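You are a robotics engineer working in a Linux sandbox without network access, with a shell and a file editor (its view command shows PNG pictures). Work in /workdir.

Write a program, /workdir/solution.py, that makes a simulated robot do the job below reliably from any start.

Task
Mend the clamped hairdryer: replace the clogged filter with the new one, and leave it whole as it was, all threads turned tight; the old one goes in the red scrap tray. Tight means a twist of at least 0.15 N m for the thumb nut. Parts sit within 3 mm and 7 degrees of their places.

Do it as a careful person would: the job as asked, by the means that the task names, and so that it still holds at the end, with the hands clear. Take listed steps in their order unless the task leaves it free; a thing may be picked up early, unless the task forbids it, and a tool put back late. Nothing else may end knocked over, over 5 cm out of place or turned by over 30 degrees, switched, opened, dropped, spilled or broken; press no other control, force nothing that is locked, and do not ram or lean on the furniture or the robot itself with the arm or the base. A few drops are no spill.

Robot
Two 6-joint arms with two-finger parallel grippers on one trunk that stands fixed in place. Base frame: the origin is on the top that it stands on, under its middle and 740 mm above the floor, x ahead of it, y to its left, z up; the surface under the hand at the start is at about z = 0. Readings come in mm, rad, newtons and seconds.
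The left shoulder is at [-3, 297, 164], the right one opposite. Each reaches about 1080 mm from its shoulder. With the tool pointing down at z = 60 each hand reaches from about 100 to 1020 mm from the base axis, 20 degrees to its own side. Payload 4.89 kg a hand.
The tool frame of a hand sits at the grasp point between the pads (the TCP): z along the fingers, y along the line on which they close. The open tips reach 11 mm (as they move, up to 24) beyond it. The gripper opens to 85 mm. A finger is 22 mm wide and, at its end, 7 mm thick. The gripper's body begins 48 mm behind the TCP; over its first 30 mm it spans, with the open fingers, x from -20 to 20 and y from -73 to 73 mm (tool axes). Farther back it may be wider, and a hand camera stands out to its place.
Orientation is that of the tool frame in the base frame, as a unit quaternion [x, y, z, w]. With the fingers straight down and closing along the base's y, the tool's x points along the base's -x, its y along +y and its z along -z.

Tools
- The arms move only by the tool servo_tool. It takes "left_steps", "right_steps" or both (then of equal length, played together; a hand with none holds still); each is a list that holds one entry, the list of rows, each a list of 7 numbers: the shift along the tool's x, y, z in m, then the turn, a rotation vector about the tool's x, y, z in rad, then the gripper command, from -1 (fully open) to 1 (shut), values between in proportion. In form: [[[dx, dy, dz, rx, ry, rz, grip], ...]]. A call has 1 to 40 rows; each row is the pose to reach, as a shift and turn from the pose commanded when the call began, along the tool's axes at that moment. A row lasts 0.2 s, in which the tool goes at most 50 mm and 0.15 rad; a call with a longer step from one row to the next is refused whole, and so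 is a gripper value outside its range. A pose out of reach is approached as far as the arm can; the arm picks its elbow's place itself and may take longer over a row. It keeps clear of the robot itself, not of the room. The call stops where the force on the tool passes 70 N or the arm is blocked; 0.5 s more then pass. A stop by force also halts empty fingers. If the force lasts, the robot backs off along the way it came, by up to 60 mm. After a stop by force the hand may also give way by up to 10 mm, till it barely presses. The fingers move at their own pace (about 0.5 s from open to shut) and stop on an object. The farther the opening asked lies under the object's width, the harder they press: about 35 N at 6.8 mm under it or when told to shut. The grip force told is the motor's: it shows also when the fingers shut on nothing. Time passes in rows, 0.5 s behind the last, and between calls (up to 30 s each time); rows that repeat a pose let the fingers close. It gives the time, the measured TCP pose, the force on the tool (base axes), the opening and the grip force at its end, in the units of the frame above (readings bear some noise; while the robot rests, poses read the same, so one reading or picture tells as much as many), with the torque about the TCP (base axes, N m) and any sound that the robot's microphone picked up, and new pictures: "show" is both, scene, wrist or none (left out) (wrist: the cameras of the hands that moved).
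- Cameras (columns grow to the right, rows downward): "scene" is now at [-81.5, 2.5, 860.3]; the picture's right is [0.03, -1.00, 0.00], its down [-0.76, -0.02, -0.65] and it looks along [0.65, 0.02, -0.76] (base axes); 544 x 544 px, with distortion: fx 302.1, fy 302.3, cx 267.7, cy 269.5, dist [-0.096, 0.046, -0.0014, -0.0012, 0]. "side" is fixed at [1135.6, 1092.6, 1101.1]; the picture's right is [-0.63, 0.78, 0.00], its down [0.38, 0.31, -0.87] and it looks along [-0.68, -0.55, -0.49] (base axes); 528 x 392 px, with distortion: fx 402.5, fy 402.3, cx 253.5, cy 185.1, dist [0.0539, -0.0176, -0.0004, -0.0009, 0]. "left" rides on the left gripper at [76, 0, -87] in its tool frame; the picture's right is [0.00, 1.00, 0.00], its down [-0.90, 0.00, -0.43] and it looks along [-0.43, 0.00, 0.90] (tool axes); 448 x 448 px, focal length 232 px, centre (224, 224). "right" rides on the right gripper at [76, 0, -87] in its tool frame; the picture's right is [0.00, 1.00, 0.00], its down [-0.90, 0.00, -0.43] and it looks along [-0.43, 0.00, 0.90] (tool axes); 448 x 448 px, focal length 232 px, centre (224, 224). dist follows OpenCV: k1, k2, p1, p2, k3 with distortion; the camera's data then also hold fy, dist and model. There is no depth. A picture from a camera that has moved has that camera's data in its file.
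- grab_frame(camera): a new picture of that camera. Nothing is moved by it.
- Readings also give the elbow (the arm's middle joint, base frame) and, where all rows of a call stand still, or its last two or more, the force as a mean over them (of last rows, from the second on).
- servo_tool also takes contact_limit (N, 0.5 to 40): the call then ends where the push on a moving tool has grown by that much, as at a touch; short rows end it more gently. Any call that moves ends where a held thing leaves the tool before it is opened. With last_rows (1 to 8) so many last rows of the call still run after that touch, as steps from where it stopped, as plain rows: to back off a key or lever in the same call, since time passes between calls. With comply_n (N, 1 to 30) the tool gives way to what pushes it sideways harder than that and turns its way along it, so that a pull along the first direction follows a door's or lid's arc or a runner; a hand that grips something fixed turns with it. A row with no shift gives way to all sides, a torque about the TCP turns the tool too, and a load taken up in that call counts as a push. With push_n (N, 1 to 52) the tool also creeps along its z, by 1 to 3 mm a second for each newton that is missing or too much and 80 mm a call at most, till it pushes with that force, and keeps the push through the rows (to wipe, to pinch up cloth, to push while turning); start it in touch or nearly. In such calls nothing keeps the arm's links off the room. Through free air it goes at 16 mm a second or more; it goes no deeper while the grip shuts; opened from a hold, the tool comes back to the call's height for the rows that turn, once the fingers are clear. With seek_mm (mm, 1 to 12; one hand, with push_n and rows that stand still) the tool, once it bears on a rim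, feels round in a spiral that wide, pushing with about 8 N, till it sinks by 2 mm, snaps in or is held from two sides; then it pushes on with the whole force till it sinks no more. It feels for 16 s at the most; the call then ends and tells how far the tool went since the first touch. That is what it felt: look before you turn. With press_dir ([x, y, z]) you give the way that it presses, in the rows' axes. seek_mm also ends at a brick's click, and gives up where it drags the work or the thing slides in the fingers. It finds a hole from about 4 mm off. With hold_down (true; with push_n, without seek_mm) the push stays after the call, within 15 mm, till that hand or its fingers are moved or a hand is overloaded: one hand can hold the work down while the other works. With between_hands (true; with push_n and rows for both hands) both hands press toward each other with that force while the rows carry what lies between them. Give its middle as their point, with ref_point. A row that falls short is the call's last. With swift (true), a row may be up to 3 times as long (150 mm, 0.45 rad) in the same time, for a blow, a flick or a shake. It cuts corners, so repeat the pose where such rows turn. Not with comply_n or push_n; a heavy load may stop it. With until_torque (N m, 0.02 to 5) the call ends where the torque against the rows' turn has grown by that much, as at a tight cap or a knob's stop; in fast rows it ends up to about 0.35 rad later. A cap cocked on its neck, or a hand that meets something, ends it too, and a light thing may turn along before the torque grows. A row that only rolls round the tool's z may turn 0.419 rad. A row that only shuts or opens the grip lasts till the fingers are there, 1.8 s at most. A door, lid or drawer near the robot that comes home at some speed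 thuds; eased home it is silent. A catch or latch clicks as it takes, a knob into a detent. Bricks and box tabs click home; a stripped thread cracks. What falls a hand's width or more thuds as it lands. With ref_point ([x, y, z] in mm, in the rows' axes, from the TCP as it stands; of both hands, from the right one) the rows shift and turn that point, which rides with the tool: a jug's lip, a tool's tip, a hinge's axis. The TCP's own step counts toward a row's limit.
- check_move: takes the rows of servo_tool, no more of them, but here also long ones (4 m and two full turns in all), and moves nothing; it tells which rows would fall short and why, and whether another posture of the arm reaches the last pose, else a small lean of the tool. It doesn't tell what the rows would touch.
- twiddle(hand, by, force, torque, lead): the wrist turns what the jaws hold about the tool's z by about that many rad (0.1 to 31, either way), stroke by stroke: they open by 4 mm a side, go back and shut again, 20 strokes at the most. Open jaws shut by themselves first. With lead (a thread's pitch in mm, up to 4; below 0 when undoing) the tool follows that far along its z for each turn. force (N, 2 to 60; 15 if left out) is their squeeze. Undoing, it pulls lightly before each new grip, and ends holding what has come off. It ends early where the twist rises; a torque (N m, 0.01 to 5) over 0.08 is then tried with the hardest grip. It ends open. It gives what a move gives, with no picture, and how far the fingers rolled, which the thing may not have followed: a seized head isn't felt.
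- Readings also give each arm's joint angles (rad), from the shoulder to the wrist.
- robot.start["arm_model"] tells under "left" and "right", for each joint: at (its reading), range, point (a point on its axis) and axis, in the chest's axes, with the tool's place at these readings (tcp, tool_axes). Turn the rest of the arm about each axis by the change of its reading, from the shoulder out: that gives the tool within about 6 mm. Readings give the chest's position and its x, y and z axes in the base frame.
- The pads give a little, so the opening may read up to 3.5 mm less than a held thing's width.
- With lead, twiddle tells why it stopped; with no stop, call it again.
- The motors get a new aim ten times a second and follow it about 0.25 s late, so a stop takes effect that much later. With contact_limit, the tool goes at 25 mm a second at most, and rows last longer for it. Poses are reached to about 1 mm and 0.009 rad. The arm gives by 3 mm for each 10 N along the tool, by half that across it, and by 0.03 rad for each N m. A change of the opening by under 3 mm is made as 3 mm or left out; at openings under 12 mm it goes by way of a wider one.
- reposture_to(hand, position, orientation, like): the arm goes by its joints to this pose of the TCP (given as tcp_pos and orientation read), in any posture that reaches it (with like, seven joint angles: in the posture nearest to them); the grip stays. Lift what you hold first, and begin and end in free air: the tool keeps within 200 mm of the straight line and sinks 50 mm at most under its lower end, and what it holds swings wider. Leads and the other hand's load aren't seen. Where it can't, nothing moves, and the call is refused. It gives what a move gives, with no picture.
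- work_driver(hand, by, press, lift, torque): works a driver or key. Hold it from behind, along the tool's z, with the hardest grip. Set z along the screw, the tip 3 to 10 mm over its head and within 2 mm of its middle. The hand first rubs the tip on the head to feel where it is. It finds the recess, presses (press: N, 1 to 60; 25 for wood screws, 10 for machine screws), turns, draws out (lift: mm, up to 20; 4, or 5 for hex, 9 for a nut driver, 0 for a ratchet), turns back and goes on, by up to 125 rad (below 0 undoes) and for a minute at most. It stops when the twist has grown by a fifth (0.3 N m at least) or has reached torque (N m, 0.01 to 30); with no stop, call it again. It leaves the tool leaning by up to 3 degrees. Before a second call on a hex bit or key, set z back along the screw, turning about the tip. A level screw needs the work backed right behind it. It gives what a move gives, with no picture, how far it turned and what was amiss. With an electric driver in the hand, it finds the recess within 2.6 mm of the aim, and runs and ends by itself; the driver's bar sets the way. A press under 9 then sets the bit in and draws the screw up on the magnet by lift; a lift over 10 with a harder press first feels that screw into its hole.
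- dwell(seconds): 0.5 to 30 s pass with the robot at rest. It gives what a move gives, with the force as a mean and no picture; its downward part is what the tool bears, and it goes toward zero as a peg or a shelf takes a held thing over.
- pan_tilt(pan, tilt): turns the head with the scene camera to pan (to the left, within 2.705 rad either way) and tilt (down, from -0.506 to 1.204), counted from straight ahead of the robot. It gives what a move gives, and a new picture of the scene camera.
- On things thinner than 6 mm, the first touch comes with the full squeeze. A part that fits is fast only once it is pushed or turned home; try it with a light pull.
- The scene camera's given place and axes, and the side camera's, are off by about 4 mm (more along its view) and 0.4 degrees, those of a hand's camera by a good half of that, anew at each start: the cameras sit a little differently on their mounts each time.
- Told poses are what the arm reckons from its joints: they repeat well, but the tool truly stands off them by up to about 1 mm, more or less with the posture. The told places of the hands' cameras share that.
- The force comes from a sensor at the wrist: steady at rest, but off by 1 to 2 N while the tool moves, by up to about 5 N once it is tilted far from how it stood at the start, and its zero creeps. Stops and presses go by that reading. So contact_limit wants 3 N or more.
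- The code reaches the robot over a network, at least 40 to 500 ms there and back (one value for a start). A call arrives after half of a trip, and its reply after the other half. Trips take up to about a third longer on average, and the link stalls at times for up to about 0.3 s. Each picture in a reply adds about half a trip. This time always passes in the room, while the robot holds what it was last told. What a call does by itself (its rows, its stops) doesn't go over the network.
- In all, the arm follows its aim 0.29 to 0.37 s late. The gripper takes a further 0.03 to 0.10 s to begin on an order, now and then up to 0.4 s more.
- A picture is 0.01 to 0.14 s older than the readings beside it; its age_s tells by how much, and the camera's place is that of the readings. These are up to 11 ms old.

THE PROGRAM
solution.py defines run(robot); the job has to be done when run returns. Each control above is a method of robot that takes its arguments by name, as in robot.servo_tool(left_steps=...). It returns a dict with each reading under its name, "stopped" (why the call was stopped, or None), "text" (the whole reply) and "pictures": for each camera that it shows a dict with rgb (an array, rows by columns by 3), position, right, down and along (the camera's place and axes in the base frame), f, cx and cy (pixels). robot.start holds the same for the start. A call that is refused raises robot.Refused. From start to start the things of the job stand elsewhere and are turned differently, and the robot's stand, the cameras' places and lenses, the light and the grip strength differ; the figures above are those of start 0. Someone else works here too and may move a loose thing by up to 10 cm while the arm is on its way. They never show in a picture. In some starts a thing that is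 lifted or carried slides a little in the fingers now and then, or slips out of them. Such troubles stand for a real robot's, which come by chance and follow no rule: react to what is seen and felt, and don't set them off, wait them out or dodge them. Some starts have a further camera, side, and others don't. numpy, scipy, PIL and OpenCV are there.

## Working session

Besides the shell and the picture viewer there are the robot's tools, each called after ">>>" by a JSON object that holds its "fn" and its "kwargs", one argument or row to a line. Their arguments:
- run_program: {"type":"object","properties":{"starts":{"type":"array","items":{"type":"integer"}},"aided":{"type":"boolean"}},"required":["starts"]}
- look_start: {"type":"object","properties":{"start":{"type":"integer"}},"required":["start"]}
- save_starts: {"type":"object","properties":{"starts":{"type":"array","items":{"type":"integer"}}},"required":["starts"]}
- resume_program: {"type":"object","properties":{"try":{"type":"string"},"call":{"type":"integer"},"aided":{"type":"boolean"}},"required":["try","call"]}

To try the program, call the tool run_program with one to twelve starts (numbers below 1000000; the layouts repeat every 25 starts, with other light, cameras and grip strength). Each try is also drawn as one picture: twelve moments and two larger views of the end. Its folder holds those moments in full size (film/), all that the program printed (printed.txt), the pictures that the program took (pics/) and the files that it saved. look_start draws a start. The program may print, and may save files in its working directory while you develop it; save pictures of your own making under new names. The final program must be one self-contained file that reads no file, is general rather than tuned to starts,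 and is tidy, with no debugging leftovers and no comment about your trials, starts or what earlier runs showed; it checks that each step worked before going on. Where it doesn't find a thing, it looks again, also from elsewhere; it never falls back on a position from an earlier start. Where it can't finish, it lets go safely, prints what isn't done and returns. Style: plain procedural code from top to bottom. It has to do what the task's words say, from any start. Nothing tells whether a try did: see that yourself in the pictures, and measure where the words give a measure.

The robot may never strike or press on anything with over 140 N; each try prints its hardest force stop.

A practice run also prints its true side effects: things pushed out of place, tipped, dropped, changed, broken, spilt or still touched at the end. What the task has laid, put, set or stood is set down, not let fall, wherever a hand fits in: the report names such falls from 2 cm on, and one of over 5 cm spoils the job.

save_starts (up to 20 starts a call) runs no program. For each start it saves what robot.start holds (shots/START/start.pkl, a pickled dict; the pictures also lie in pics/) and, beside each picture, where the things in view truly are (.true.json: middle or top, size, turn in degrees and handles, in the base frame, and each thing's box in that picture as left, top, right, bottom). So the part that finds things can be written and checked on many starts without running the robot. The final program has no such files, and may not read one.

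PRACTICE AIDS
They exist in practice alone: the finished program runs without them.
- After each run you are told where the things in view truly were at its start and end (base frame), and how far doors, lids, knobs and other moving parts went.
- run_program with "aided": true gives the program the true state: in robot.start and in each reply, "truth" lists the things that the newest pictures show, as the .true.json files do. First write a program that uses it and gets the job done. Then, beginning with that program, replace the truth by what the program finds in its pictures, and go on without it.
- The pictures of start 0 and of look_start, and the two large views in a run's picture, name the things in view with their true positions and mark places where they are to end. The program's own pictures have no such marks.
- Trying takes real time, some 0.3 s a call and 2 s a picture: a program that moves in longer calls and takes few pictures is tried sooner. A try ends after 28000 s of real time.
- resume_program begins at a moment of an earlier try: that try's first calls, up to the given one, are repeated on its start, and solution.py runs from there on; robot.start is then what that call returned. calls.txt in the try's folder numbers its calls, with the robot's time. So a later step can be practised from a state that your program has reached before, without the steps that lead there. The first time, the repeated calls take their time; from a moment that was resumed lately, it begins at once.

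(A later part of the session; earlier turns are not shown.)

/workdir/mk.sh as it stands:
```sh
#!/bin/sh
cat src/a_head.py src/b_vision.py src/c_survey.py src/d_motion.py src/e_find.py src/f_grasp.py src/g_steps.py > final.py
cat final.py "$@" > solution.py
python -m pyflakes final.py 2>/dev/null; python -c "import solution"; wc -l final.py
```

```bash
cd /workdir && cat src/g_steps.py
```

```text
# ---------------------------------------------------------------- taking and putting

def held_pose(job, view=None):
    """Where the held part is: as it was taken or, given a view, as it has slid along the fingers or across them."""
    place, turn = tool_pose(job, job.hand)
    name = job.held.name
    pose = make_pose(place + turn.apply(job.held.middle), turn * job.held.turn)
    if view is None:
        return pose
    squeeze = job.state[job.hand + "_width"] / (2 * PARTS[name].radius) if name in FOAM else 1.0
    scale = turn.as_matrix() @ np.diag([1, squeeze, 1]) @ turn.as_matrix().T
    points, tangents = outline(name, pose, view.eye)
    edges = points @ scale, tangents @ scale
    (middle, score), (aside, aside_score) = (
        best_place(view, edges, pose.middle + turn.apply(shifts.reshape(3, -1).T), 0.12)
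        for shifts in (np.mgrid[0:1, -1.5:1.6:0.25, -12:12.1:0.5], np.mgrid[-8:8.1:0.5, -1:1.1, -8:8.1]))
    middle = aside if aside_score > score + 0.12 else middle
    return make_pose(middle, pose.turn, edge_score(view, edges, middle)[0])


def check_hold(job):
    """Make sure that the part is still between the fingers, and note where it fell if not."""
    name, hand = job.held.name, job.hand
    if name in FOAM:
        holds = job.state[hand + "_grip_force"] > 0.9 or held_pose(job, look(job, hand)).score > 0.45
    else:
        holds = job.state[hand + "_width"] > PARTS[name].shut + 3
    if not holds:
        job.poses[name], job.held = held_pose(job), None
        raise Mishap("it slipped out of the fingers")


def choose_grasp(job, hand, name, pose):
    """The plainest grasp or, after the fingers have met something, another."""
    grasps = plan_grasps(job, hand, name, pose)
    if not grasps:
        raise Blocked("the hand has no room to take it where it lies")
    return grasps[min(7 * job.bumps, len(grasps) - 1)]


def approach(job, hand, grasp, from_above):
    """Bring the open hand in line with a grasp, a little short of it."""
    turn = attitude(grasp.yaw, grasp.lean)
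    short = grasp.place - 40 * turn.apply(UP)
    job.openings[hand] = grasp.opening
    if from_above:
        entry = gate(short, turn)
        travel(job, hand, entry, grasp.yaw)
        if grasp.lean:
            move(job, hand, [*entry[:2], TRAVEL_HEIGHT], grasp.yaw, grasp.lean)
        creep(job, hand, entry, grasp.yaw, grasp.lean)
    creep(job, hand, short, grasp.yaw, grasp.lean)


def drag_out(job, name, pose, drag):
    """Draw a part out of a cramped place with the shut fingertips pressed lightly on its top."""
    approach(job, drag.hand, drag, True)
    move(job, drag.hand, drag.place, drag.yaw, drag.lean, step=4, touch=5)
    back = tool_pose(job, drag.hand)[1].inv()
    shares = np.linspace(-0.3, 1, 40).clip(0)
    rows = [[*back.apply(share * drag.pull / 1000), 0, 0, 0, grip_value(0)] for share in shares]
    servo(job, drag.hand, rows, push_n=5, press_dir=back.apply(-UP).tolist())
    job.poses[name], job.bumps = make_pose(pose.middle + drag.pull, pose.turn), 0


def taking_hand(job, name, pose, over_dryer):
    """The given hand for a part on the dryer; else the nearer one that has room. A cramped part is drawn out first."""
    if on_dryer(job, pose):
        return over_dryer
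    near, pose = hand_for(job, pose.middle), laid(job, name, pose, 0.22)
    hand = next((hand for hand in (near, OTHER[near]) if plan_grasps(job, hand, name, pose)), None)
    drags = plan_drags(job, name, pose) if not hand or job.bumps > 1 else []
    if drags:
        drag_out(job, name, pose, drags[min(2 * job.bumps, len(drags) - 1)])
        raise Mishap("it lay in a cramped place and has been drawn out")
    return hand or near


def reach_for(job, hand, name, pose):
    """Put the open fingers round a part, and tell its pose as seen from close by."""
    views = pose.views
    if not on_dryer(job, pose):
        note_trays(job, views[0], pose.middle)
    pose = laid(job, name, pose, 0.1 if on_dryer(job, pose) else 0.22)
    first = choose_grasp(job, hand, name, pose)
    approach(job, hand, first, True)

    view = look(job, hand)
    pose = confirm(job, name, [view, *views], recentre(view, name, pose, 6))
    if not pose or pose_score([view], name, pose) < 0.3:
        raise Mishap("it is no longer where it was seen")
    pose = recentre(view, name, laid(job, name, pose, 0.1), 2.4)
    grasp = choose_grasp(job, hand, name, pose)
    approach(job, hand, grasp, abs(grasp.yaw - first.yaw) + abs(grasp.lean - first.lean) > 0.3)
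    if not move(job, hand, grasp.place, grasp.yaw, grasp.lean, step=4, touch=5):
        settle(job, hand, grasp.place, grasp.yaw, grasp.lean)
        return pose
    place, turn = tool_pose(job, hand)
    if np.linalg.norm(place - grasp.place) > 2.5:
        raise Blocked("the fingers met something on the way")
    move(job, hand, place - 1.5 * turn.apply(UP), grasp.yaw, grasp.lean)
    return pose


def note_held(job, hand, name, pose):
    place, turn = tool_pose(job, hand)
    middle = turn.apply(pose.middle - place, inverse=True) * (1, 0, 1)
    job.held = SimpleNamespace(name=name, middle=middle, turn=turn.inv() * pose.turn)


def clearing_height(job):
    """The height of the TCP at which the held part passes over the stud."""
    return STUD_TOP + 11 + job.held.middle[2] + rest_height(job.held.name, FINGERS_DOWN * job.held.turn)


def lift(job):
    """Raise the held part off the stud or the table."""
    middle = held_pose(job).middle
    rise(job, job.hand, clearing_height(job) if middle[2] > 145 else CARRY_HEIGHT)
    check_hold(job)


def carry(job, aim, yaw=0.0, lean=0.0):
    """Bring the lifted part over a place, low over the table and high only where something is in the way."""
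    hand, high = job.hand, clearing_height(job)
    way, angles = np.linspace(tool_pose(job, hand)[0][:2], aim[:2], 40), tool_angles(job, hand)
    low = np.array([passes_low(job, point, FINGERS_DOWN) for point in way])
    for k, end in ((0, angles), (-1, (yaw, lean))):
        low[k] = all(passes_low(job, way[k], attitude(*between)) for between in np.linspace(end, (0, 0), 9))
    corners = [(*way[k], CARRY_HEIGHT if low[k] else high) for k in (0, -1)]
    if not low.all():
        first, last = np.flatnonzero(~low)[[0, -1]]
        up = [(*way[first - 1], height) for height in (CARRY_HEIGHT, high)] if low[0] else []
        down = [(*way[last + 1], height) for height in (high, CARRY_HEIGHT)] if low[-1] else []
        corners[1:1] = up + down
    for corner, turning in [(corners[0], angles), *product(corners, [(0, 0)]), (corners[-1], (yaw, lean))]:
        place, turn = tool_pose(job, hand)
        if np.linalg.norm(place - corner) > 3 or (turn.inv() * attitude(*turning)).magnitude() > 0.05:
            move(job, hand, corner, *turning, step=30)
            check_hold(job)


def pick(job, hand, name, pose):
    """Take a part and lift it clear."""
    pose = reach_for(job, hand, name, pose)
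    if recentre(look(job, hand), name, pose, 3).score < 0.25:
        raise Mishap("it is no longer where it was seen")
    if name in FOAM:
        set_fingers(job, hand, PARTS[name].shut, rows=16)
        command(job, "dwell", seconds=1.5)
    else:
        set_fingers(job, hand, PARTS[name].shut)
    note_held(job, hand, name, pose)
    lift(job)


def release(job):
    """Open the fingers where they are and draw the hand back."""
    name = job.held.name
    job.poses[name], job.held = held_pose(job), None
    set_fingers(job, job.hand, 2 * PARTS[name].radius + 12, rows=4)
    rise(job, job.hand)


def standing_aim(job, place, yaw, lean):
    """Where the TCP is when the held part touches down on a place."""
    turn = attitude(yaw, lean)
    return place + rest_height(job.held.name, turn * job.held.turn) * UP - turn.apply(job.held.middle)


def set_down(job, place, yaw=0.0, lean=0.0):
    """Carry the held part to a place and lower it until it touches."""
    aim = standing_aim(job, place, yaw, lean)
    entry = gate(aim, attitude(yaw, lean))
    carry(job, entry, yaw, lean)
    if lean:
        creep(job, job.hand, entry, yaw, lean)
    creep(job, job.hand, aim + 20 * UP, yaw, lean)
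    check_hold(job)
    move(job, job.hand, aim - 3 * UP, yaw, lean, step=1.5, touch=3)
    release(job)


def park(job, righting=True):
    """Stand the held part on a free place; if righting, as nearly upright as the hand can lean."""
    name, hand = job.held.name, job.hand
    lean = righting_lean(name, job.held.turn.apply(UP))[0] if righting else 0.0
    width = 2 * PARTS[name].radius
    places, costs = parking_costs(job, hand, name)
    for place, yaw in product(places[costs.argsort()][200 * job.bumps::40], YAWS):
        if hand_room(job, hand, name, standing_aim(job, place, yaw, lean), yaw, lean, width + 12, width) > -3:
            return set_down(job, place, yaw, lean)
    raise Blocked("there is no free place for it")


def let_go(job):
    """Leave the working hand empty and clear of the work."""
    for _ in range(3):
        try:
            if job.held:
                lift(job)
                park(job, righting=False)
            if job.hand:
                stand_up(job, job.hand)
            return
        except Mishap as mishap:
            print(f"While letting go: {mishap}.")
    raise Trouble(f"the {job.hand} hand cannot be drawn clear")


def put_on_stud(job):
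    """Thread the held part onto the stud and lower it as far as it goes."""
    name, hand = job.held.name, job.hand
    part = PARTS[name]
    carry(job, job.studs[hand] - (held_pose(job).middle - tool_pose(job, hand)[0]))
    pose = held_pose(job, look(job, hand))
    if pose.score < 0.3:
        raise Mishap("it does not sit straight between the fingers")
    over = job.studs[hand] + (part.height / 2 + 4) * UP - (pose.middle - tool_pose(job, hand)[0])
    seated = over[2] - (STUD_TOP + 4 - part.seat)
    move(job, hand, over, step=8)
    settle(job, hand, over)
    heights = [over[2]]
    while len(heights) < 3 or heights[-1] < heights[-2] - 2:
        move(job, hand, [*tool_pose(job, hand)[0][:2], seated - 2], step=1.5, touch=3)
        if tool_pose(job, hand)[0][2] > seated + 3:
            servo(job, hand, [[0, 0, 0, 0, 0, 0, grip_value(job.openings[hand])]] * 5,
                  push_n=3 if name in FOAM else 6, seek_mm=5)
        heights.append(tool_pose(job, hand)[0][2])
        if heights[-1] < seated + (NUT_LEAD_IN if name == NUT else 4):
            return
    raise Mishap("its hole did not find the stud")


def is_square(job):
    """Whether the held part stands upright in a hand whose fingers point down."""
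    return job.held.turn.apply(UP)[2] < -0.99


# ---------------------------------------------------------------- the thumb nut

def turn_nut(job, hand, way):
    """Turn the nut on (way 1) or off (way -1) for a while; tell why the turning ended."""
    job.held = None
    stopped = command(job, "twiddle", hand=hand, by=31 * way, force=20, lead=1.0 * way, torque=0.3 if way > 0 else 0.6)
    width = job.state[hand + "_width"]
    if width < 2 * PARTS[NUT].radius + 2 and width > PARTS[NUT].shut + 3:
        job.openings[hand] = PARTS[NUT].shut
        note_held(job, hand, NUT, make_pose(tool_pose(job, hand)[0] - PARTS[NUT].reach * UP))
    else:
        job.openings[hand] = 2 * PARTS[NUT].radius + 14
    return stopped or ""


def resists(job, hand):
    """Try the nut with a firm grip and a slow turn: does it bear a twist of 0.22 N m?"""
    set_fingers(job, hand, PARTS[NUT].shut)
    grip = grip_value(job.openings[hand])
    stopped = servo(job, hand, [[0, 0, 0, 0, 0, 0.012 * k, grip] for k in range(1, 41)], until_torque=0.22)
    set_fingers(job, hand, 2 * PARTS[NUT].radius + 14)
    return "torque" in (stopped or "")


# ---------------------------------------------------------------- the steps
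# Each looks for its part, returns True if it is where it belongs, and otherwise brings it nearer to that.

def take_bearings(job, name):
    survey(job)
    for hand, kind in (("left", "scrap"), ("right", "spares")):
        calibrate(job, hand)
        place = job.trays[kind].middle
        note_trays(job, look_from(job, hand, place + (60, 0, 0)), place)
    job.poses.update({part: home_pose(job, part) for part in (name, COVER, SCREEN, OLD)})
    job.main = roomier_hand(job)
    return True


def set_aside(job, name):
    pose = find(job, name, job.main)
    if not on_dryer(job, pose) and not in_tray(job, "scrap", pose.middle):
        return True
    if name == NUT and on_stud(job, pose):
        reach_for(job, job.main, NUT, pose)
        turn_nut(job, job.main, -1)
        if not job.held:
            return False
        lift(job)
    else:
        pick(job, taking_hand(job, name, pose, job.main), name, pose)
    park(job)
    return False


def scrap(job, name):
    pose = find(job, name, "left")
    tray = job.trays["scrap"].middle
    note_trays(job, look_from(job, "left", tray + (60, 0, 0)), tray)
    if in_tray(job, "scrap", pose.middle, 24) and pose.middle[2] < 22:
        return True
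    hand = taking_hand(job, name, pose, "left")
    pick(job, hand, name, pose)
    if not is_square(job):
        park(job)
    elif hand == "left":
        set_down(job, job.trays["scrap"].middle + TRAY_FLOOR * UP)
    else:
        # The right arm cannot reach down into the scrap tray, so it hands the filter over by way of the stud.
        put_on_stud(job)
        release(job)
    return False


def mount(job, name, pose):
    """Take a part and lower it over the stud; one that lay askew is set down upright instead."""
    hand = taking_hand(job, name, pose, job.hand)
    note_stud(job, hand)
    pick(job, hand, name, pose)
    if is_square(job):
        put_on_stud(job)
    else:
        park(job)


def fit(job, name):
    pose = find(job, name, job.hand)
    if at_home(job, name, pose):
        return True
    mount(job, name, pose)
    if job.held:
        release(job)
    return False


def screw_on(job, name):
    pose = find(job, name, job.hand)
    if on_stud(job, pose):
        reach_for(job, job.hand, name, pose)
        if job.nut_stopped and at_home(job, name, pose):
            job.nut_stopped = resists(job, job.hand)
            return job.nut_stopped
        if job.nut_stopped:
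            turn_nut(job, job.hand, -1)
            job.nut_stopped = False
            if job.held:
                raise Mishap("it jammed before it was home")
            return False
    else:
        mount(job, name, pose)
        if not job.held:
            return False
        job.poses[name] = held_pose(job)
    job.nut_stopped = "twist" in turn_nut(job, job.hand, 1)
    return False


def persist(job, step, name):
    """Repeat a step until it finds its work done."""
    job.bumps = mishaps = 0
    for _ in range(24):
        try:
            if step(job, name):
                return
            job.bumps = 0
        except Mishap as mishap:
            print(f"The {name}: {mishap}.")
            let_go(job)
            job.bumps, mishaps = job.bumps + isinstance(mishap, Blocked), mishaps + 1
            if mishaps == 9:
                break
    raise Trouble(f"the {name} would not go where it belongs")


STEPS = (
    ("find the dryer and the trays", take_bearings, NUT),
    ("undo the thumb nut", set_aside, NUT),
    ("take off the intake cover", set_aside, COVER),
    ("take off the lint screen", set_aside, SCREEN),
    ("put the clogged filter in the scrap tray", scrap, OLD),
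    ("fit the new filter", fit, NEW),
    ("refit the lint screen", fit, SCREEN),
    ("refit the intake cover", fit, COVER),
    ("screw the thumb nut tight", screw_on, NUT),
    ("see that the clogged filter is still in the scrap tray", scrap, OLD),
)


def run(robot):
    job = SimpleNamespace(
        robot=robot, state=robot.start, hand=None, held=None, nut_stopped=False, bumps=0,
        poses={}, greys={}, studs={},
        mounts={hand: np.zeros(6) for hand in SIDE}, openings={hand: 85.0 for hand in SIDE})
    to_do = list(STEPS)
    try:
        while to_do:
            persist(job, *to_do[0][1:])
            to_do.pop(0)
    except (Mishap, Trouble, robot.Refused) as trouble:
        print(f"Stopped: {trouble}.")
    try:
        let_go(job)
        if job.hand:
            rest(job, job.hand)
    except (Mishap, Trouble, robot.Refused) as trouble:
        print(f"The hands could not be drawn clear: {trouble}.")
    print("Not done: " + "; ".join(step[0] for step in to_do) + "." if to_do else "The hairdryer is mended.")
```

```bash
cd /workdir && ./mk.sh dev.py stage2.py && ls && cat lg.sh && cat ed.py dv.py
```

```text
1464 final.py
c0.npy
dev.py
dv.py
e1.py
e2.py
e3.py
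e4.py
e5.py
e6.py
e7.py
e8.py
ed.py
final.py
geo.py
held.pkl
lg.sh
lib0.py
m1.py
mk.sh
mont.py
pics
runs
shots
solution.py
src
src_e7
stage.py
stage2.py
start0
t1.py
t10.py
t11.py
t12.py
t13.py
t14.py
t15.py
t2.py
t3.py
t4.py
t5.py
t6.py
t7.py
t8.py
t9.py
tb.py
v
#!/bin/sh
# compact dev log
sed -e 's/stopped in row [0-9]* ([a-z]* hand): //' -e 's/the force on the tool changed by as much as was asked.*/TOUCH/' -e 's/servo_tool/sv/' -e 's/ T \[[^]]*\]//' -e 's/  */ /g' -e 's/\[ /[/g' -e 's/ \]/]/g' -e 's/thumb nut/nut/;s/intake cover/cover/;s/lint screen/screen/;s/clogged filter/old/;s/new filter/new/' runs/$1/dev.txt | cut -c1-${2:-150}
import re
def sub(f,old,new,cnt=1):
    p='src/'+f+'.py' if not f.endswith('.py') else f; s=open(p).read()
    assert s.count(old)>=1,(f,old[:60]); open(p,'w').write(s.replace(old,new) if cnt==0 else s.replace(old,new,cnt))
def fn(f,name,new):
    """replace a whole top-level function"""
    p='src/'+f+'.py'; s=open(p).read()
    m=re.search(r'^def '+name+r'\(.*?(?=^\S|\Z)',s[0:],re.S|re.M) if False else None
    i=s.index('\ndef '+name+'(')+1; m=re.search(r'\n\n\n(?=\S)',s[i:]); j=i+m.end() if m else len(s)
    new=new.strip('\n'); open(p,'w').write(s[:i]+((new+('\n\n\n' if m else '\n')) if new else '')+s[j:])
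F=('a_head','b_vision','c_survey','d_motion','e_find','f_grasp','g_steps')
def S(old,new):
    hit=[f for f in F if old in open(f'src/{f}.py').read()]; assert len(hit)==1,(hit,old[:70]); sub(hit[0],old,new)
def FN(name,new):
    hit=[f for f in F if '\ndef '+name+'(' in open(f'src/{f}.py').read()]; assert len(hit)==1,name; fn(hit[0],name,new)
import pickle,sys,time
from final import *
from mont import mont
np.set_printoptions(precision=2,suppress=True,linewidth=200)
def P(run): return pickle.load(open(f'runs/{run}/pics.pkl','rb'))
def V(e): return make_view(e['pic'],e['mount'],e['grey'])
def T(e,name):
    for t in e['truth'] or []:
        if t['name']==name: return t
def crop(e,c,half=45,out=300):
    v=V(e); uv=project(v,np.array(c,float)); s=np.linalg.norm(project(v,np.array(c,float)+half*v.axes[:,0])-uv)
    k=out/(2*s); M=np.array([[k,0,out/2-k*uv[0]],[0,k,out/2-k*uv[1]]])
    im=cv2.warpAffine(e['pic']['rgb'][...,::-1].copy(),M,(out,out),flags=cv2.INTER_CUBIC)
    return im,(lambda X:(project(v,X)@M[:,:2].T+M[:,2]))
def show(run,idx,cols=4,scale=0.8):
    p=P(run); mont([p[i]['pic']['rgb'][...,::-1].copy() for i in idx],'v/a.png',cols,scale,labels=['%d t=%.0f'%(i,p[i]['t']) for i in idx])
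```

>>> {"fn": "run_program", "kwargs": {
  "starts": [2,3,8,10,1,7,11,12],
  "aided": true
}}

```text
start 2: the program ran to its end; ended at 1500 s after 622 calls; force stops 0; side effects: none; picture: runs/021_start2/film.png
truly, at the start (base frame, mm): clamped hairdryer middle [565.0, 48.0, 95.0], turned 50.0 degrees; new filter middle [551.0, -260.0, 12.0], turned -75.0 degrees; lint screen middle [551.0, 13.0, 172.0], turned 50.0 degrees; intake cover middle [551.0, 13.0, 167.0], turned 50.0 degrees; thumb nut middle [551.0, 13.0, 189.0], turned 50.0 degrees; red scrap tray top [478.0, 299.0, 5.0], turned 99.0 degrees; spares tray middle [547.0, -301.0, 6.0], turned 94.0 degrees; red scrap tray middle [478.0, 299.0, 11.0], turned 99.0 degrees
truly, at the end (base frame, mm): clamped hairdryer middle [564.0, 46.0, 95.0], turned 50.0 degrees; new filter middle [550.0, 12.0, 160.0], turned 16.0 degrees; intake cover middle [551.0, 12.0, 167.0], turned 40.0 degrees; thumb nut middle [550.0, 12.0, 189.0], turned -28.0 degrees; clogged filter middle [475.0, 298.0, 12.0], turned 80.0 degrees; red scrap tray top [478.0, 299.0, 5.0], turned 99.0 degrees; spares tray middle [547.0, -301.0, 6.0], turned 94.0 degrees; red scrap tray middle [478.0, 299.0, 11.0], turned 99.0 degrees
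truly, parts that move: pink aftercare box lid flap turns from 90 (shut) to 0 (open) degrees: 0 at the start, 0 to 0 on the way, 0 at the end; pink aftercare box lid turns from 90 (shut) to 0 (open) degrees: 0 at the start, 0 to 0 on the way, 0 at the end; pink aftercare box back wall turns from 90 (shut) to 0 (open) degrees: -0 at the start, -0 to -0 on the way, -0 at the end
The clogged filter: it slipped out of the fingers.
The new filter: it slipped out of the fingers.
The new filter: it slipped out of the fingers.
The thumb nut: it slipped out of the fingers.
The thumb nut: the fingers met something on the way.
The thumb nut: the fingers met something on the way.
The thumb nut: it lay in a cramped place and has been drawn out.
The hairdryer is mended.
pics 144 real 2187 cpu 234 sim 1500

start 3: the program ran to its end; ended at 849 s after 307 calls; force stops 0; side effects: none; picture: runs/021_start3/film.png
truly, at the start (base frame, mm): clamped hairdryer middle [420.0, 84.0, 95.0], turned 77.0 degrees; new filter middle [467.0, -148.0, 12.0], turned -102.0 degrees; lint screen middle [424.0, 47.0, 172.0], turned 77.0 degrees; intake cover middle [424.0, 47.0, 167.0], turned 77.0 degrees; thumb nut middle [424.0, 47.0, 189.0], turned 77.0 degrees; red scrap tray top [478.0, 348.0, 5.0], turned 69.0 degrees; spares tray middle [492.0, -147.0, 6.0], turned 69.0 degrees; red scrap tray middle [478.0, 348.0, 11.0], turned 69.0 degrees
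truly, at the end (base frame, mm): clamped hairdryer middle [420.0, 84.0, 95.0], turned 77.0 degrees; new filter middle [438.0, 0.0, 18.0], turned 171.0 degrees; lint screen middle [435.0, -53.0, 16.0], turned 11.0 degrees; intake cover middle [506.0, -27.0, 15.0], turned -47.0 degrees; thumb nut middle [440.0, -323.0, 7.0], turned -85.0 degrees; clogged filter middle [479.0, 349.0, 12.0], turned 75.0 degrees; red scrap tray top [478.0, 348.0, 5.0], turned 69.0 degrees; red scrap tray middle [478.0, 348.0, 11.0], turned 69.0 degrees; spares tray middle [492.0, -147.0, 6.0], turned 69.0 degrees; dryer leaflet middle [215.0, 87.0, 133.0], turned 93.0 degrees
The intake cover: it slipped out of the fingers.
The lint screen: it slipped out of the fingers.
The new filter: it slipped out of the fingers.
The new filter: the hand has no room to take it where it lies.
The new filter: the hand has no room to take it where it lies.
The new filter: the hand has no room to take it where it lies.
The new filter: the hand has no room to take it where it lies.
The new filter: the hand has no room to take it where it lies.
The new filter: the hand has no room to take it where it lies.
The new filter: the hand has no room to take it where it lies.
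The new filter: the hand has no room to take it where it lies.
Stopped: the new filter would not go where it belongs.
Not done: fit the new filter; refit the lint screen; refit the intake cover; screw the thumb nut tight; see that the clogged filter is still in the scrap tray.
pics 98 real 1674 cpu 400 sim 849

start 8: the program ran to its end; ended at 2543 s after 835 calls; force stops 0; side effects: none; picture: runs/021_start8/film.png
truly, at the start (base frame, mm): clamped hairdryer middle [528.0, -52.0, 95.0], turned 34.0 degrees; new filter middle [495.0, -234.0, 12.0], turned 158.0 degrees; lint screen middle [506.0, -81.0, 172.0], turned 34.0 degrees; intake cover middle [506.0, -81.0, 167.0], turned 34.0 degrees; thumb nut middle [506.0, -81.0, 189.0], turned 34.0 degrees; red scrap tray top [517.0, 282.0, 5.0], turned 97.0 degrees; spares tray middle [535.0, -277.0, 6.0], turned 85.0 degrees
truly, at the end (base frame, mm): clamped hairdryer middle [527.0, -53.0, 95.0], turned 34.0 degrees; lint screen middle [506.0, -82.0, 172.0], turned 36.0 degrees; intake cover middle [505.0, -83.0, 167.0], turned -11.0 degrees; thumb nut middle [505.0, -82.0, 189.0], turned 2.0 degrees; clogged filter middle [515.0, 284.0, 12.0], turned 35.0 degrees; red scrap tray top [517.0, 282.0, 5.0], turned 97.0 degrees; red scrap tray middle [517.0, 282.0, 11.0], turned 97.0 degrees; spares tray middle [535.0, -277.0, 6.0], turned 85.0 degrees
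The new filter: it slipped out of the fingers.
The intake cover: it slipped out of the fingers.
While looking for the intake cover: the right hand met something on its way.
While looking for the intake cover: the left hand met something on its way.
The intake cover: it is no longer where it was seen.
The hairdryer is mended.
pics 220 real 3245 cpu 778 sim 2543

start 10: the program ran to its end; ended at 1825 s after 601 calls; force stops 0; side effects: none; picture: runs/021_start10/film.png
truly, at the start (base frame, mm): clamped hairdryer middle [552.0, -114.0, 95.0], turned 65.0 degrees; new filter middle [545.0, -364.0, 12.0], turned 162.0 degrees; lint screen middle [548.0, -151.0, 172.0], turned 65.0 degrees; intake cover middle [548.0, -151.0, 167.0], turned 65.0 degrees; thumb nut middle [548.0, -151.0, 189.0], turned 65.0 degrees; red scrap tray top [494.0, 180.0, 5.0], turned 115.0 degrees; red scrap tray middle [494.0, 180.0, 11.0], turned 115.0 degrees; dryer leaflet middle [238.0, -70.0, 133.0], turned 91.0 degrees; spares tray middle [556.0, -397.0, 6.0], turned 72.0 degrees
truly, at the end (base frame, mm): clamped hairdryer middle [554.0, -117.0, 95.0], turned 63.0 degrees; lint screen middle [548.0, -153.0, 172.0], turned 103.0 degrees; intake cover middle [548.0, -154.0, 167.0], turned -98.0 degrees; thumb nut middle [549.0, -153.0, 189.0], turned 8.0 degrees; clogged filter middle [495.0, 182.0, 12.0], turned 66.0 degrees; red scrap tray top [494.0, 180.0, 5.0], turned 115.0 degrees; spares tray middle [556.0, -397.0, 6.0], turned 72.0 degrees; red scrap tray middle [494.0, 180.0, 11.0], turned 115.0 degrees
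truly, parts that move: pink aftercare box left side turns from 90 (shut) to 0 (open) degrees: -0 at the start, -0 to -0 on the way, -0 at the end; pink aftercare box front wall turns from 90 (shut) to 0 (open) degrees: -0 at the start, -0 to -0 on the way, -0 at the end; pink aftercare box inner wall turns from 90 (shut) to 0 (open) degrees: 0 at the start, 0 to 0 on the way, 0 at the end; pink aftercare box right side turns from 90 (shut) to 0 (open) degrees: -0 at the start, -0 to -0 on the way, -0 at the end
The thumb nut: it slipped out of the fingers.
The lint screen: it slipped out of the fingers.
The lint screen: it slipped out of the fingers.
The intake cover: it slipped out of the fingers.
The thumb nut: it lay in a cramped place and has been drawn out.
The hairdryer is mended.
pics 147 real 2696 cpu 498 sim 1824

start 1: the program ran to its end; ended at 1248 s after 475 calls; force stops 0; side effects: none; picture: runs/021_start1/film.png
truly, at the start (base frame, mm): clamped hairdryer middle [584.0, -142.0, 95.0], turned 65.0 degrees; new filter middle [505.0, -346.0, 12.0], turned -20.0 degrees; lint screen middle [580.0, -179.0, 172.0], turned 65.0 degrees; intake cover middle [580.0, -179.0, 167.0], turned 65.0 degrees; thumb nut middle [580.0, -179.0, 189.0], turned 65.0 degrees; red scrap tray top [545.0, 151.0, 5.0], turned 79.0 degrees; spares tray middle [508.0, -390.0, 6.0], turned 70.0 degrees; red scrap tray middle [545.0, 151.0, 11.0], turned 79.0 degrees; dryer leaflet middle [226.0, -67.0, 133.0], turned 99.0 degrees
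truly, at the end (base frame, mm): clamped hairdryer middle [585.0, -144.0, 95.0], turned 64.0 degrees; new filter middle [580.0, -181.0, 160.0], turned -106.0 degrees; lint screen middle [580.0, -180.0, 172.0], turned 3.0 degrees; intake cover middle [580.0, -180.0, 167.0], turned 63.0 degrees; thumb nut middle [580.0, -181.0, 189.0], turned 117.0 degrees; clogged filter middle [543.0, 153.0, 12.0], turned 66.0 degrees; red scrap tray top [545.0, 151.0, 5.0], turned 79.0 degrees; spares tray middle [508.0, -390.0, 6.0], turned 70.0 degrees; red scrap tray middle [545.0, 151.0, 11.0], turned 79.0 degrees
truly, parts that move: pink aftercare box lid turns from 90 (shut) to 0 (open) degrees: 0 at the start, 0 to 0 on the way, 0 at the end; pink aftercare box lid flap turns from 90 (shut) to 0 (open) degrees: 0 at the start, 0 to 0 on the way, 0 at the end
The new filter: it slipped out of the fingers.
The lint screen: it slipped out of the fingers.
The lint screen: it lay in a cramped place and has been drawn out.
The hairdryer is mended.
pics 115 real 1998 cpu 244 sim 1248

start 7: the program ran to its end; ended at 1118 s after 416 calls; force stops 0; side effects: none; picture: runs/021_start7/film.png
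truly, at the start (base frame, mm): clamped hairdryer middle [514.0, -11.0, 95.0], turned 87.0 degrees; new filter middle [489.0, -305.0, 12.0], turned 92.0 degrees; lint screen middle [524.0, -46.0, 172.0], turned 87.0 degrees; intake cover middle [524.0, -46.0, 167.0], turned 87.0 degrees; thumb nut middle [524.0, -46.0, 189.0], turned 87.0 degrees; red scrap tray top [451.0, 208.0, 5.0], turned 92.0 degrees; red scrap tray middle [451.0, 208.0, 11.0], turned 92.0 degrees; spares tray middle [520.0, -304.0, 6.0], turned 103.0 degrees
truly, at the end (base frame, mm): clamped hairdryer middle [514.0, -11.0, 95.0], turned 87.0 degrees; lint screen middle [524.0, -46.0, 172.0], turned 47.0 degrees; intake cover middle [524.0, -47.0, 167.0], turned -159.0 degrees; thumb nut middle [524.0, -47.0, 189.0], turned 133.0 degrees; clogged filter middle [449.0, 209.0, 12.0], turned 159.0 degrees; red scrap tray top [451.0, 208.0, 5.0], turned 92.0 degrees; spares tray middle [520.0, -304.0, 6.0], turned 103.0 degrees; red scrap tray middle [451.0, 208.0, 11.0], turned 92.0 degrees
truly, parts that move: pink aftercare box lid turns from 90 (shut) to 0 (open) degrees: 0 at the start, 0 to 0 on the way, 0 at the end; pink aftercare box lid flap turns from 90 (shut) to 0 (open) degrees: 0 at the start, 0 to 0 on the way, 0 at the end
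The intake cover: it slipped out of the fingers.
The lint screen: it slipped out of the fingers.
The clogged filter: it slipped out of the fingers.
The hairdryer is mended.
pics 102 real 1951 cpu 326 sim 1118

start 11: the program ran to its end; ended at 10957 s after 3406 calls; force stops 0; side effects: dry screen on the floor; picture: runs/021_start11/film.png
truly, at the start (base frame, mm): clamped hairdryer middle [454.0, -114.0, 95.0], turned 76.0 degrees; new filter middle [517.0, -332.0, 12.0], turned 162.0 degrees; lint screen middle [457.0, -151.0, 172.0], turned 76.0 degrees; intake cover middle [457.0, -151.0, 167.0], turned 76.0 degrees; thumb nut middle [457.0, -151.0, 189.0], turned 76.0 degrees; red scrap tray top [511.0, 178.0, 5.0], turned 89.0 degrees; spares tray middle [480.0, -371.0, 6.0], turned 87.0 degrees; red scrap tray middle [511.0, 178.0, 11.0], turned 89.0 degrees
truly, at the end (base frame, mm): clamped hairdryer middle [454.0, -114.0, 95.0], turned 76.0 degrees; new filter middle [458.0, -151.0, 160.0], turned 46.0 degrees; intake cover middle [314.0, 294.0, 15.0], turned 79.0 degrees; thumb nut middle [311.0, -10.0, 7.0], turned -2.0 degrees; clogged filter middle [512.0, 179.0, 12.0], turned 15.0 degrees; red scrap tray top [511.0, 178.0, 5.0], turned 89.0 degrees; spares tray middle [480.0, -371.0, 6.0], turned 87.0 degrees; red scrap tray middle [511.0, 178.0, 11.0], turned 89.0 degrees
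The thumb nut: it slipped out of the fingers.
The clogged filter: it slipped out of the fingers.
The new filter: it slipped out of the fingers.
The lint screen: it is no longer where it was seen.
The lint screen: it slipped out of the fingers.
The lint screen: it is no longer where it was seen.
The lint screen: the hand has no room to take it where it lies.
The lint screen: it slipped out of the fingers.
While looking for the lint screen: the right hand met something on its way.
The lint screen: it is no longer where it was seen.
The lint screen: it is no longer where it was seen.
The lint screen: it is no longer where it was seen.
The lint screen: the hand has no room to take it where it lies.
Stopped: the lint screen would not go where it belongs.
Not done: refit the lint screen; refit the intake cover; screw the thumb nut tight; see that the clogged filter is still in the scrap tray.
pics 1037 real 11402 cpu 3961 sim 10957

start 12: the program ran to its end; ended at 2535 s after 849 calls; force stops 0; side effects: none; picture: runs/021_start12/film.png
truly, at the start (base frame, mm): clamped hairdryer middle [600.0, 9.0, 95.0], turned 91.0 degrees; new filter middle [553.0, -233.0, 12.0], turned -18.0 degrees; lint screen middle [612.0, -26.0, 172.0], turned 91.0 degrees; intake cover middle [612.0, -26.0, 167.0], turned 91.0 degrees; thumb nut middle [612.0, -26.0, 189.0], turned 91.0 degrees; red scrap tray top [529.0, 347.0, 5.0], turned 79.0 degrees; dryer leaflet middle [270.0, 77.0, 133.0], turned 94.0 degrees
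truly, at the end (base frame, mm): clamped hairdryer middle [601.0, 8.0, 95.0], turned 90.0 degrees; lint screen middle [613.0, -27.0, 172.0], turned 90.0 degrees; intake cover middle [613.0, -28.0, 167.0], turned -56.0 degrees; thumb nut middle [613.0, -27.0, 189.0], turned -64.0 degrees; clogged filter middle [529.0, 349.0, 12.0], turned 90.0 degrees; red scrap tray top [529.0, 347.0, 5.0], turned 79.0 degrees; red scrap tray middle [529.0, 347.0, 11.0], turned 79.0 degrees; spares tray middle [581.0, -214.0, 6.0], turned 107.0 degrees
The intake cover: it slipped out of the fingers.
The new filter: it slipped out of the fingers.
The new filter: there is no free place for it.
While letting go: it slipped out of the fingers.
The intake cover: it slipped out of the fingers.
The intake cover: the hand has no room to take it where it lies.
The intake cover: it is no longer where it was seen.
The intake cover: it lay in a cramped place and has been drawn out.
The thumb nut: it slipped out of the fingers.
The thumb nut: the fingers met something on the way.
The thumb nut: the fingers met something on the way.
The thumb nut: it lay in a cramped place and has been drawn out.
The hairdryer is mended.
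pics 193 real 3468 cpu 822 sim 2535
```

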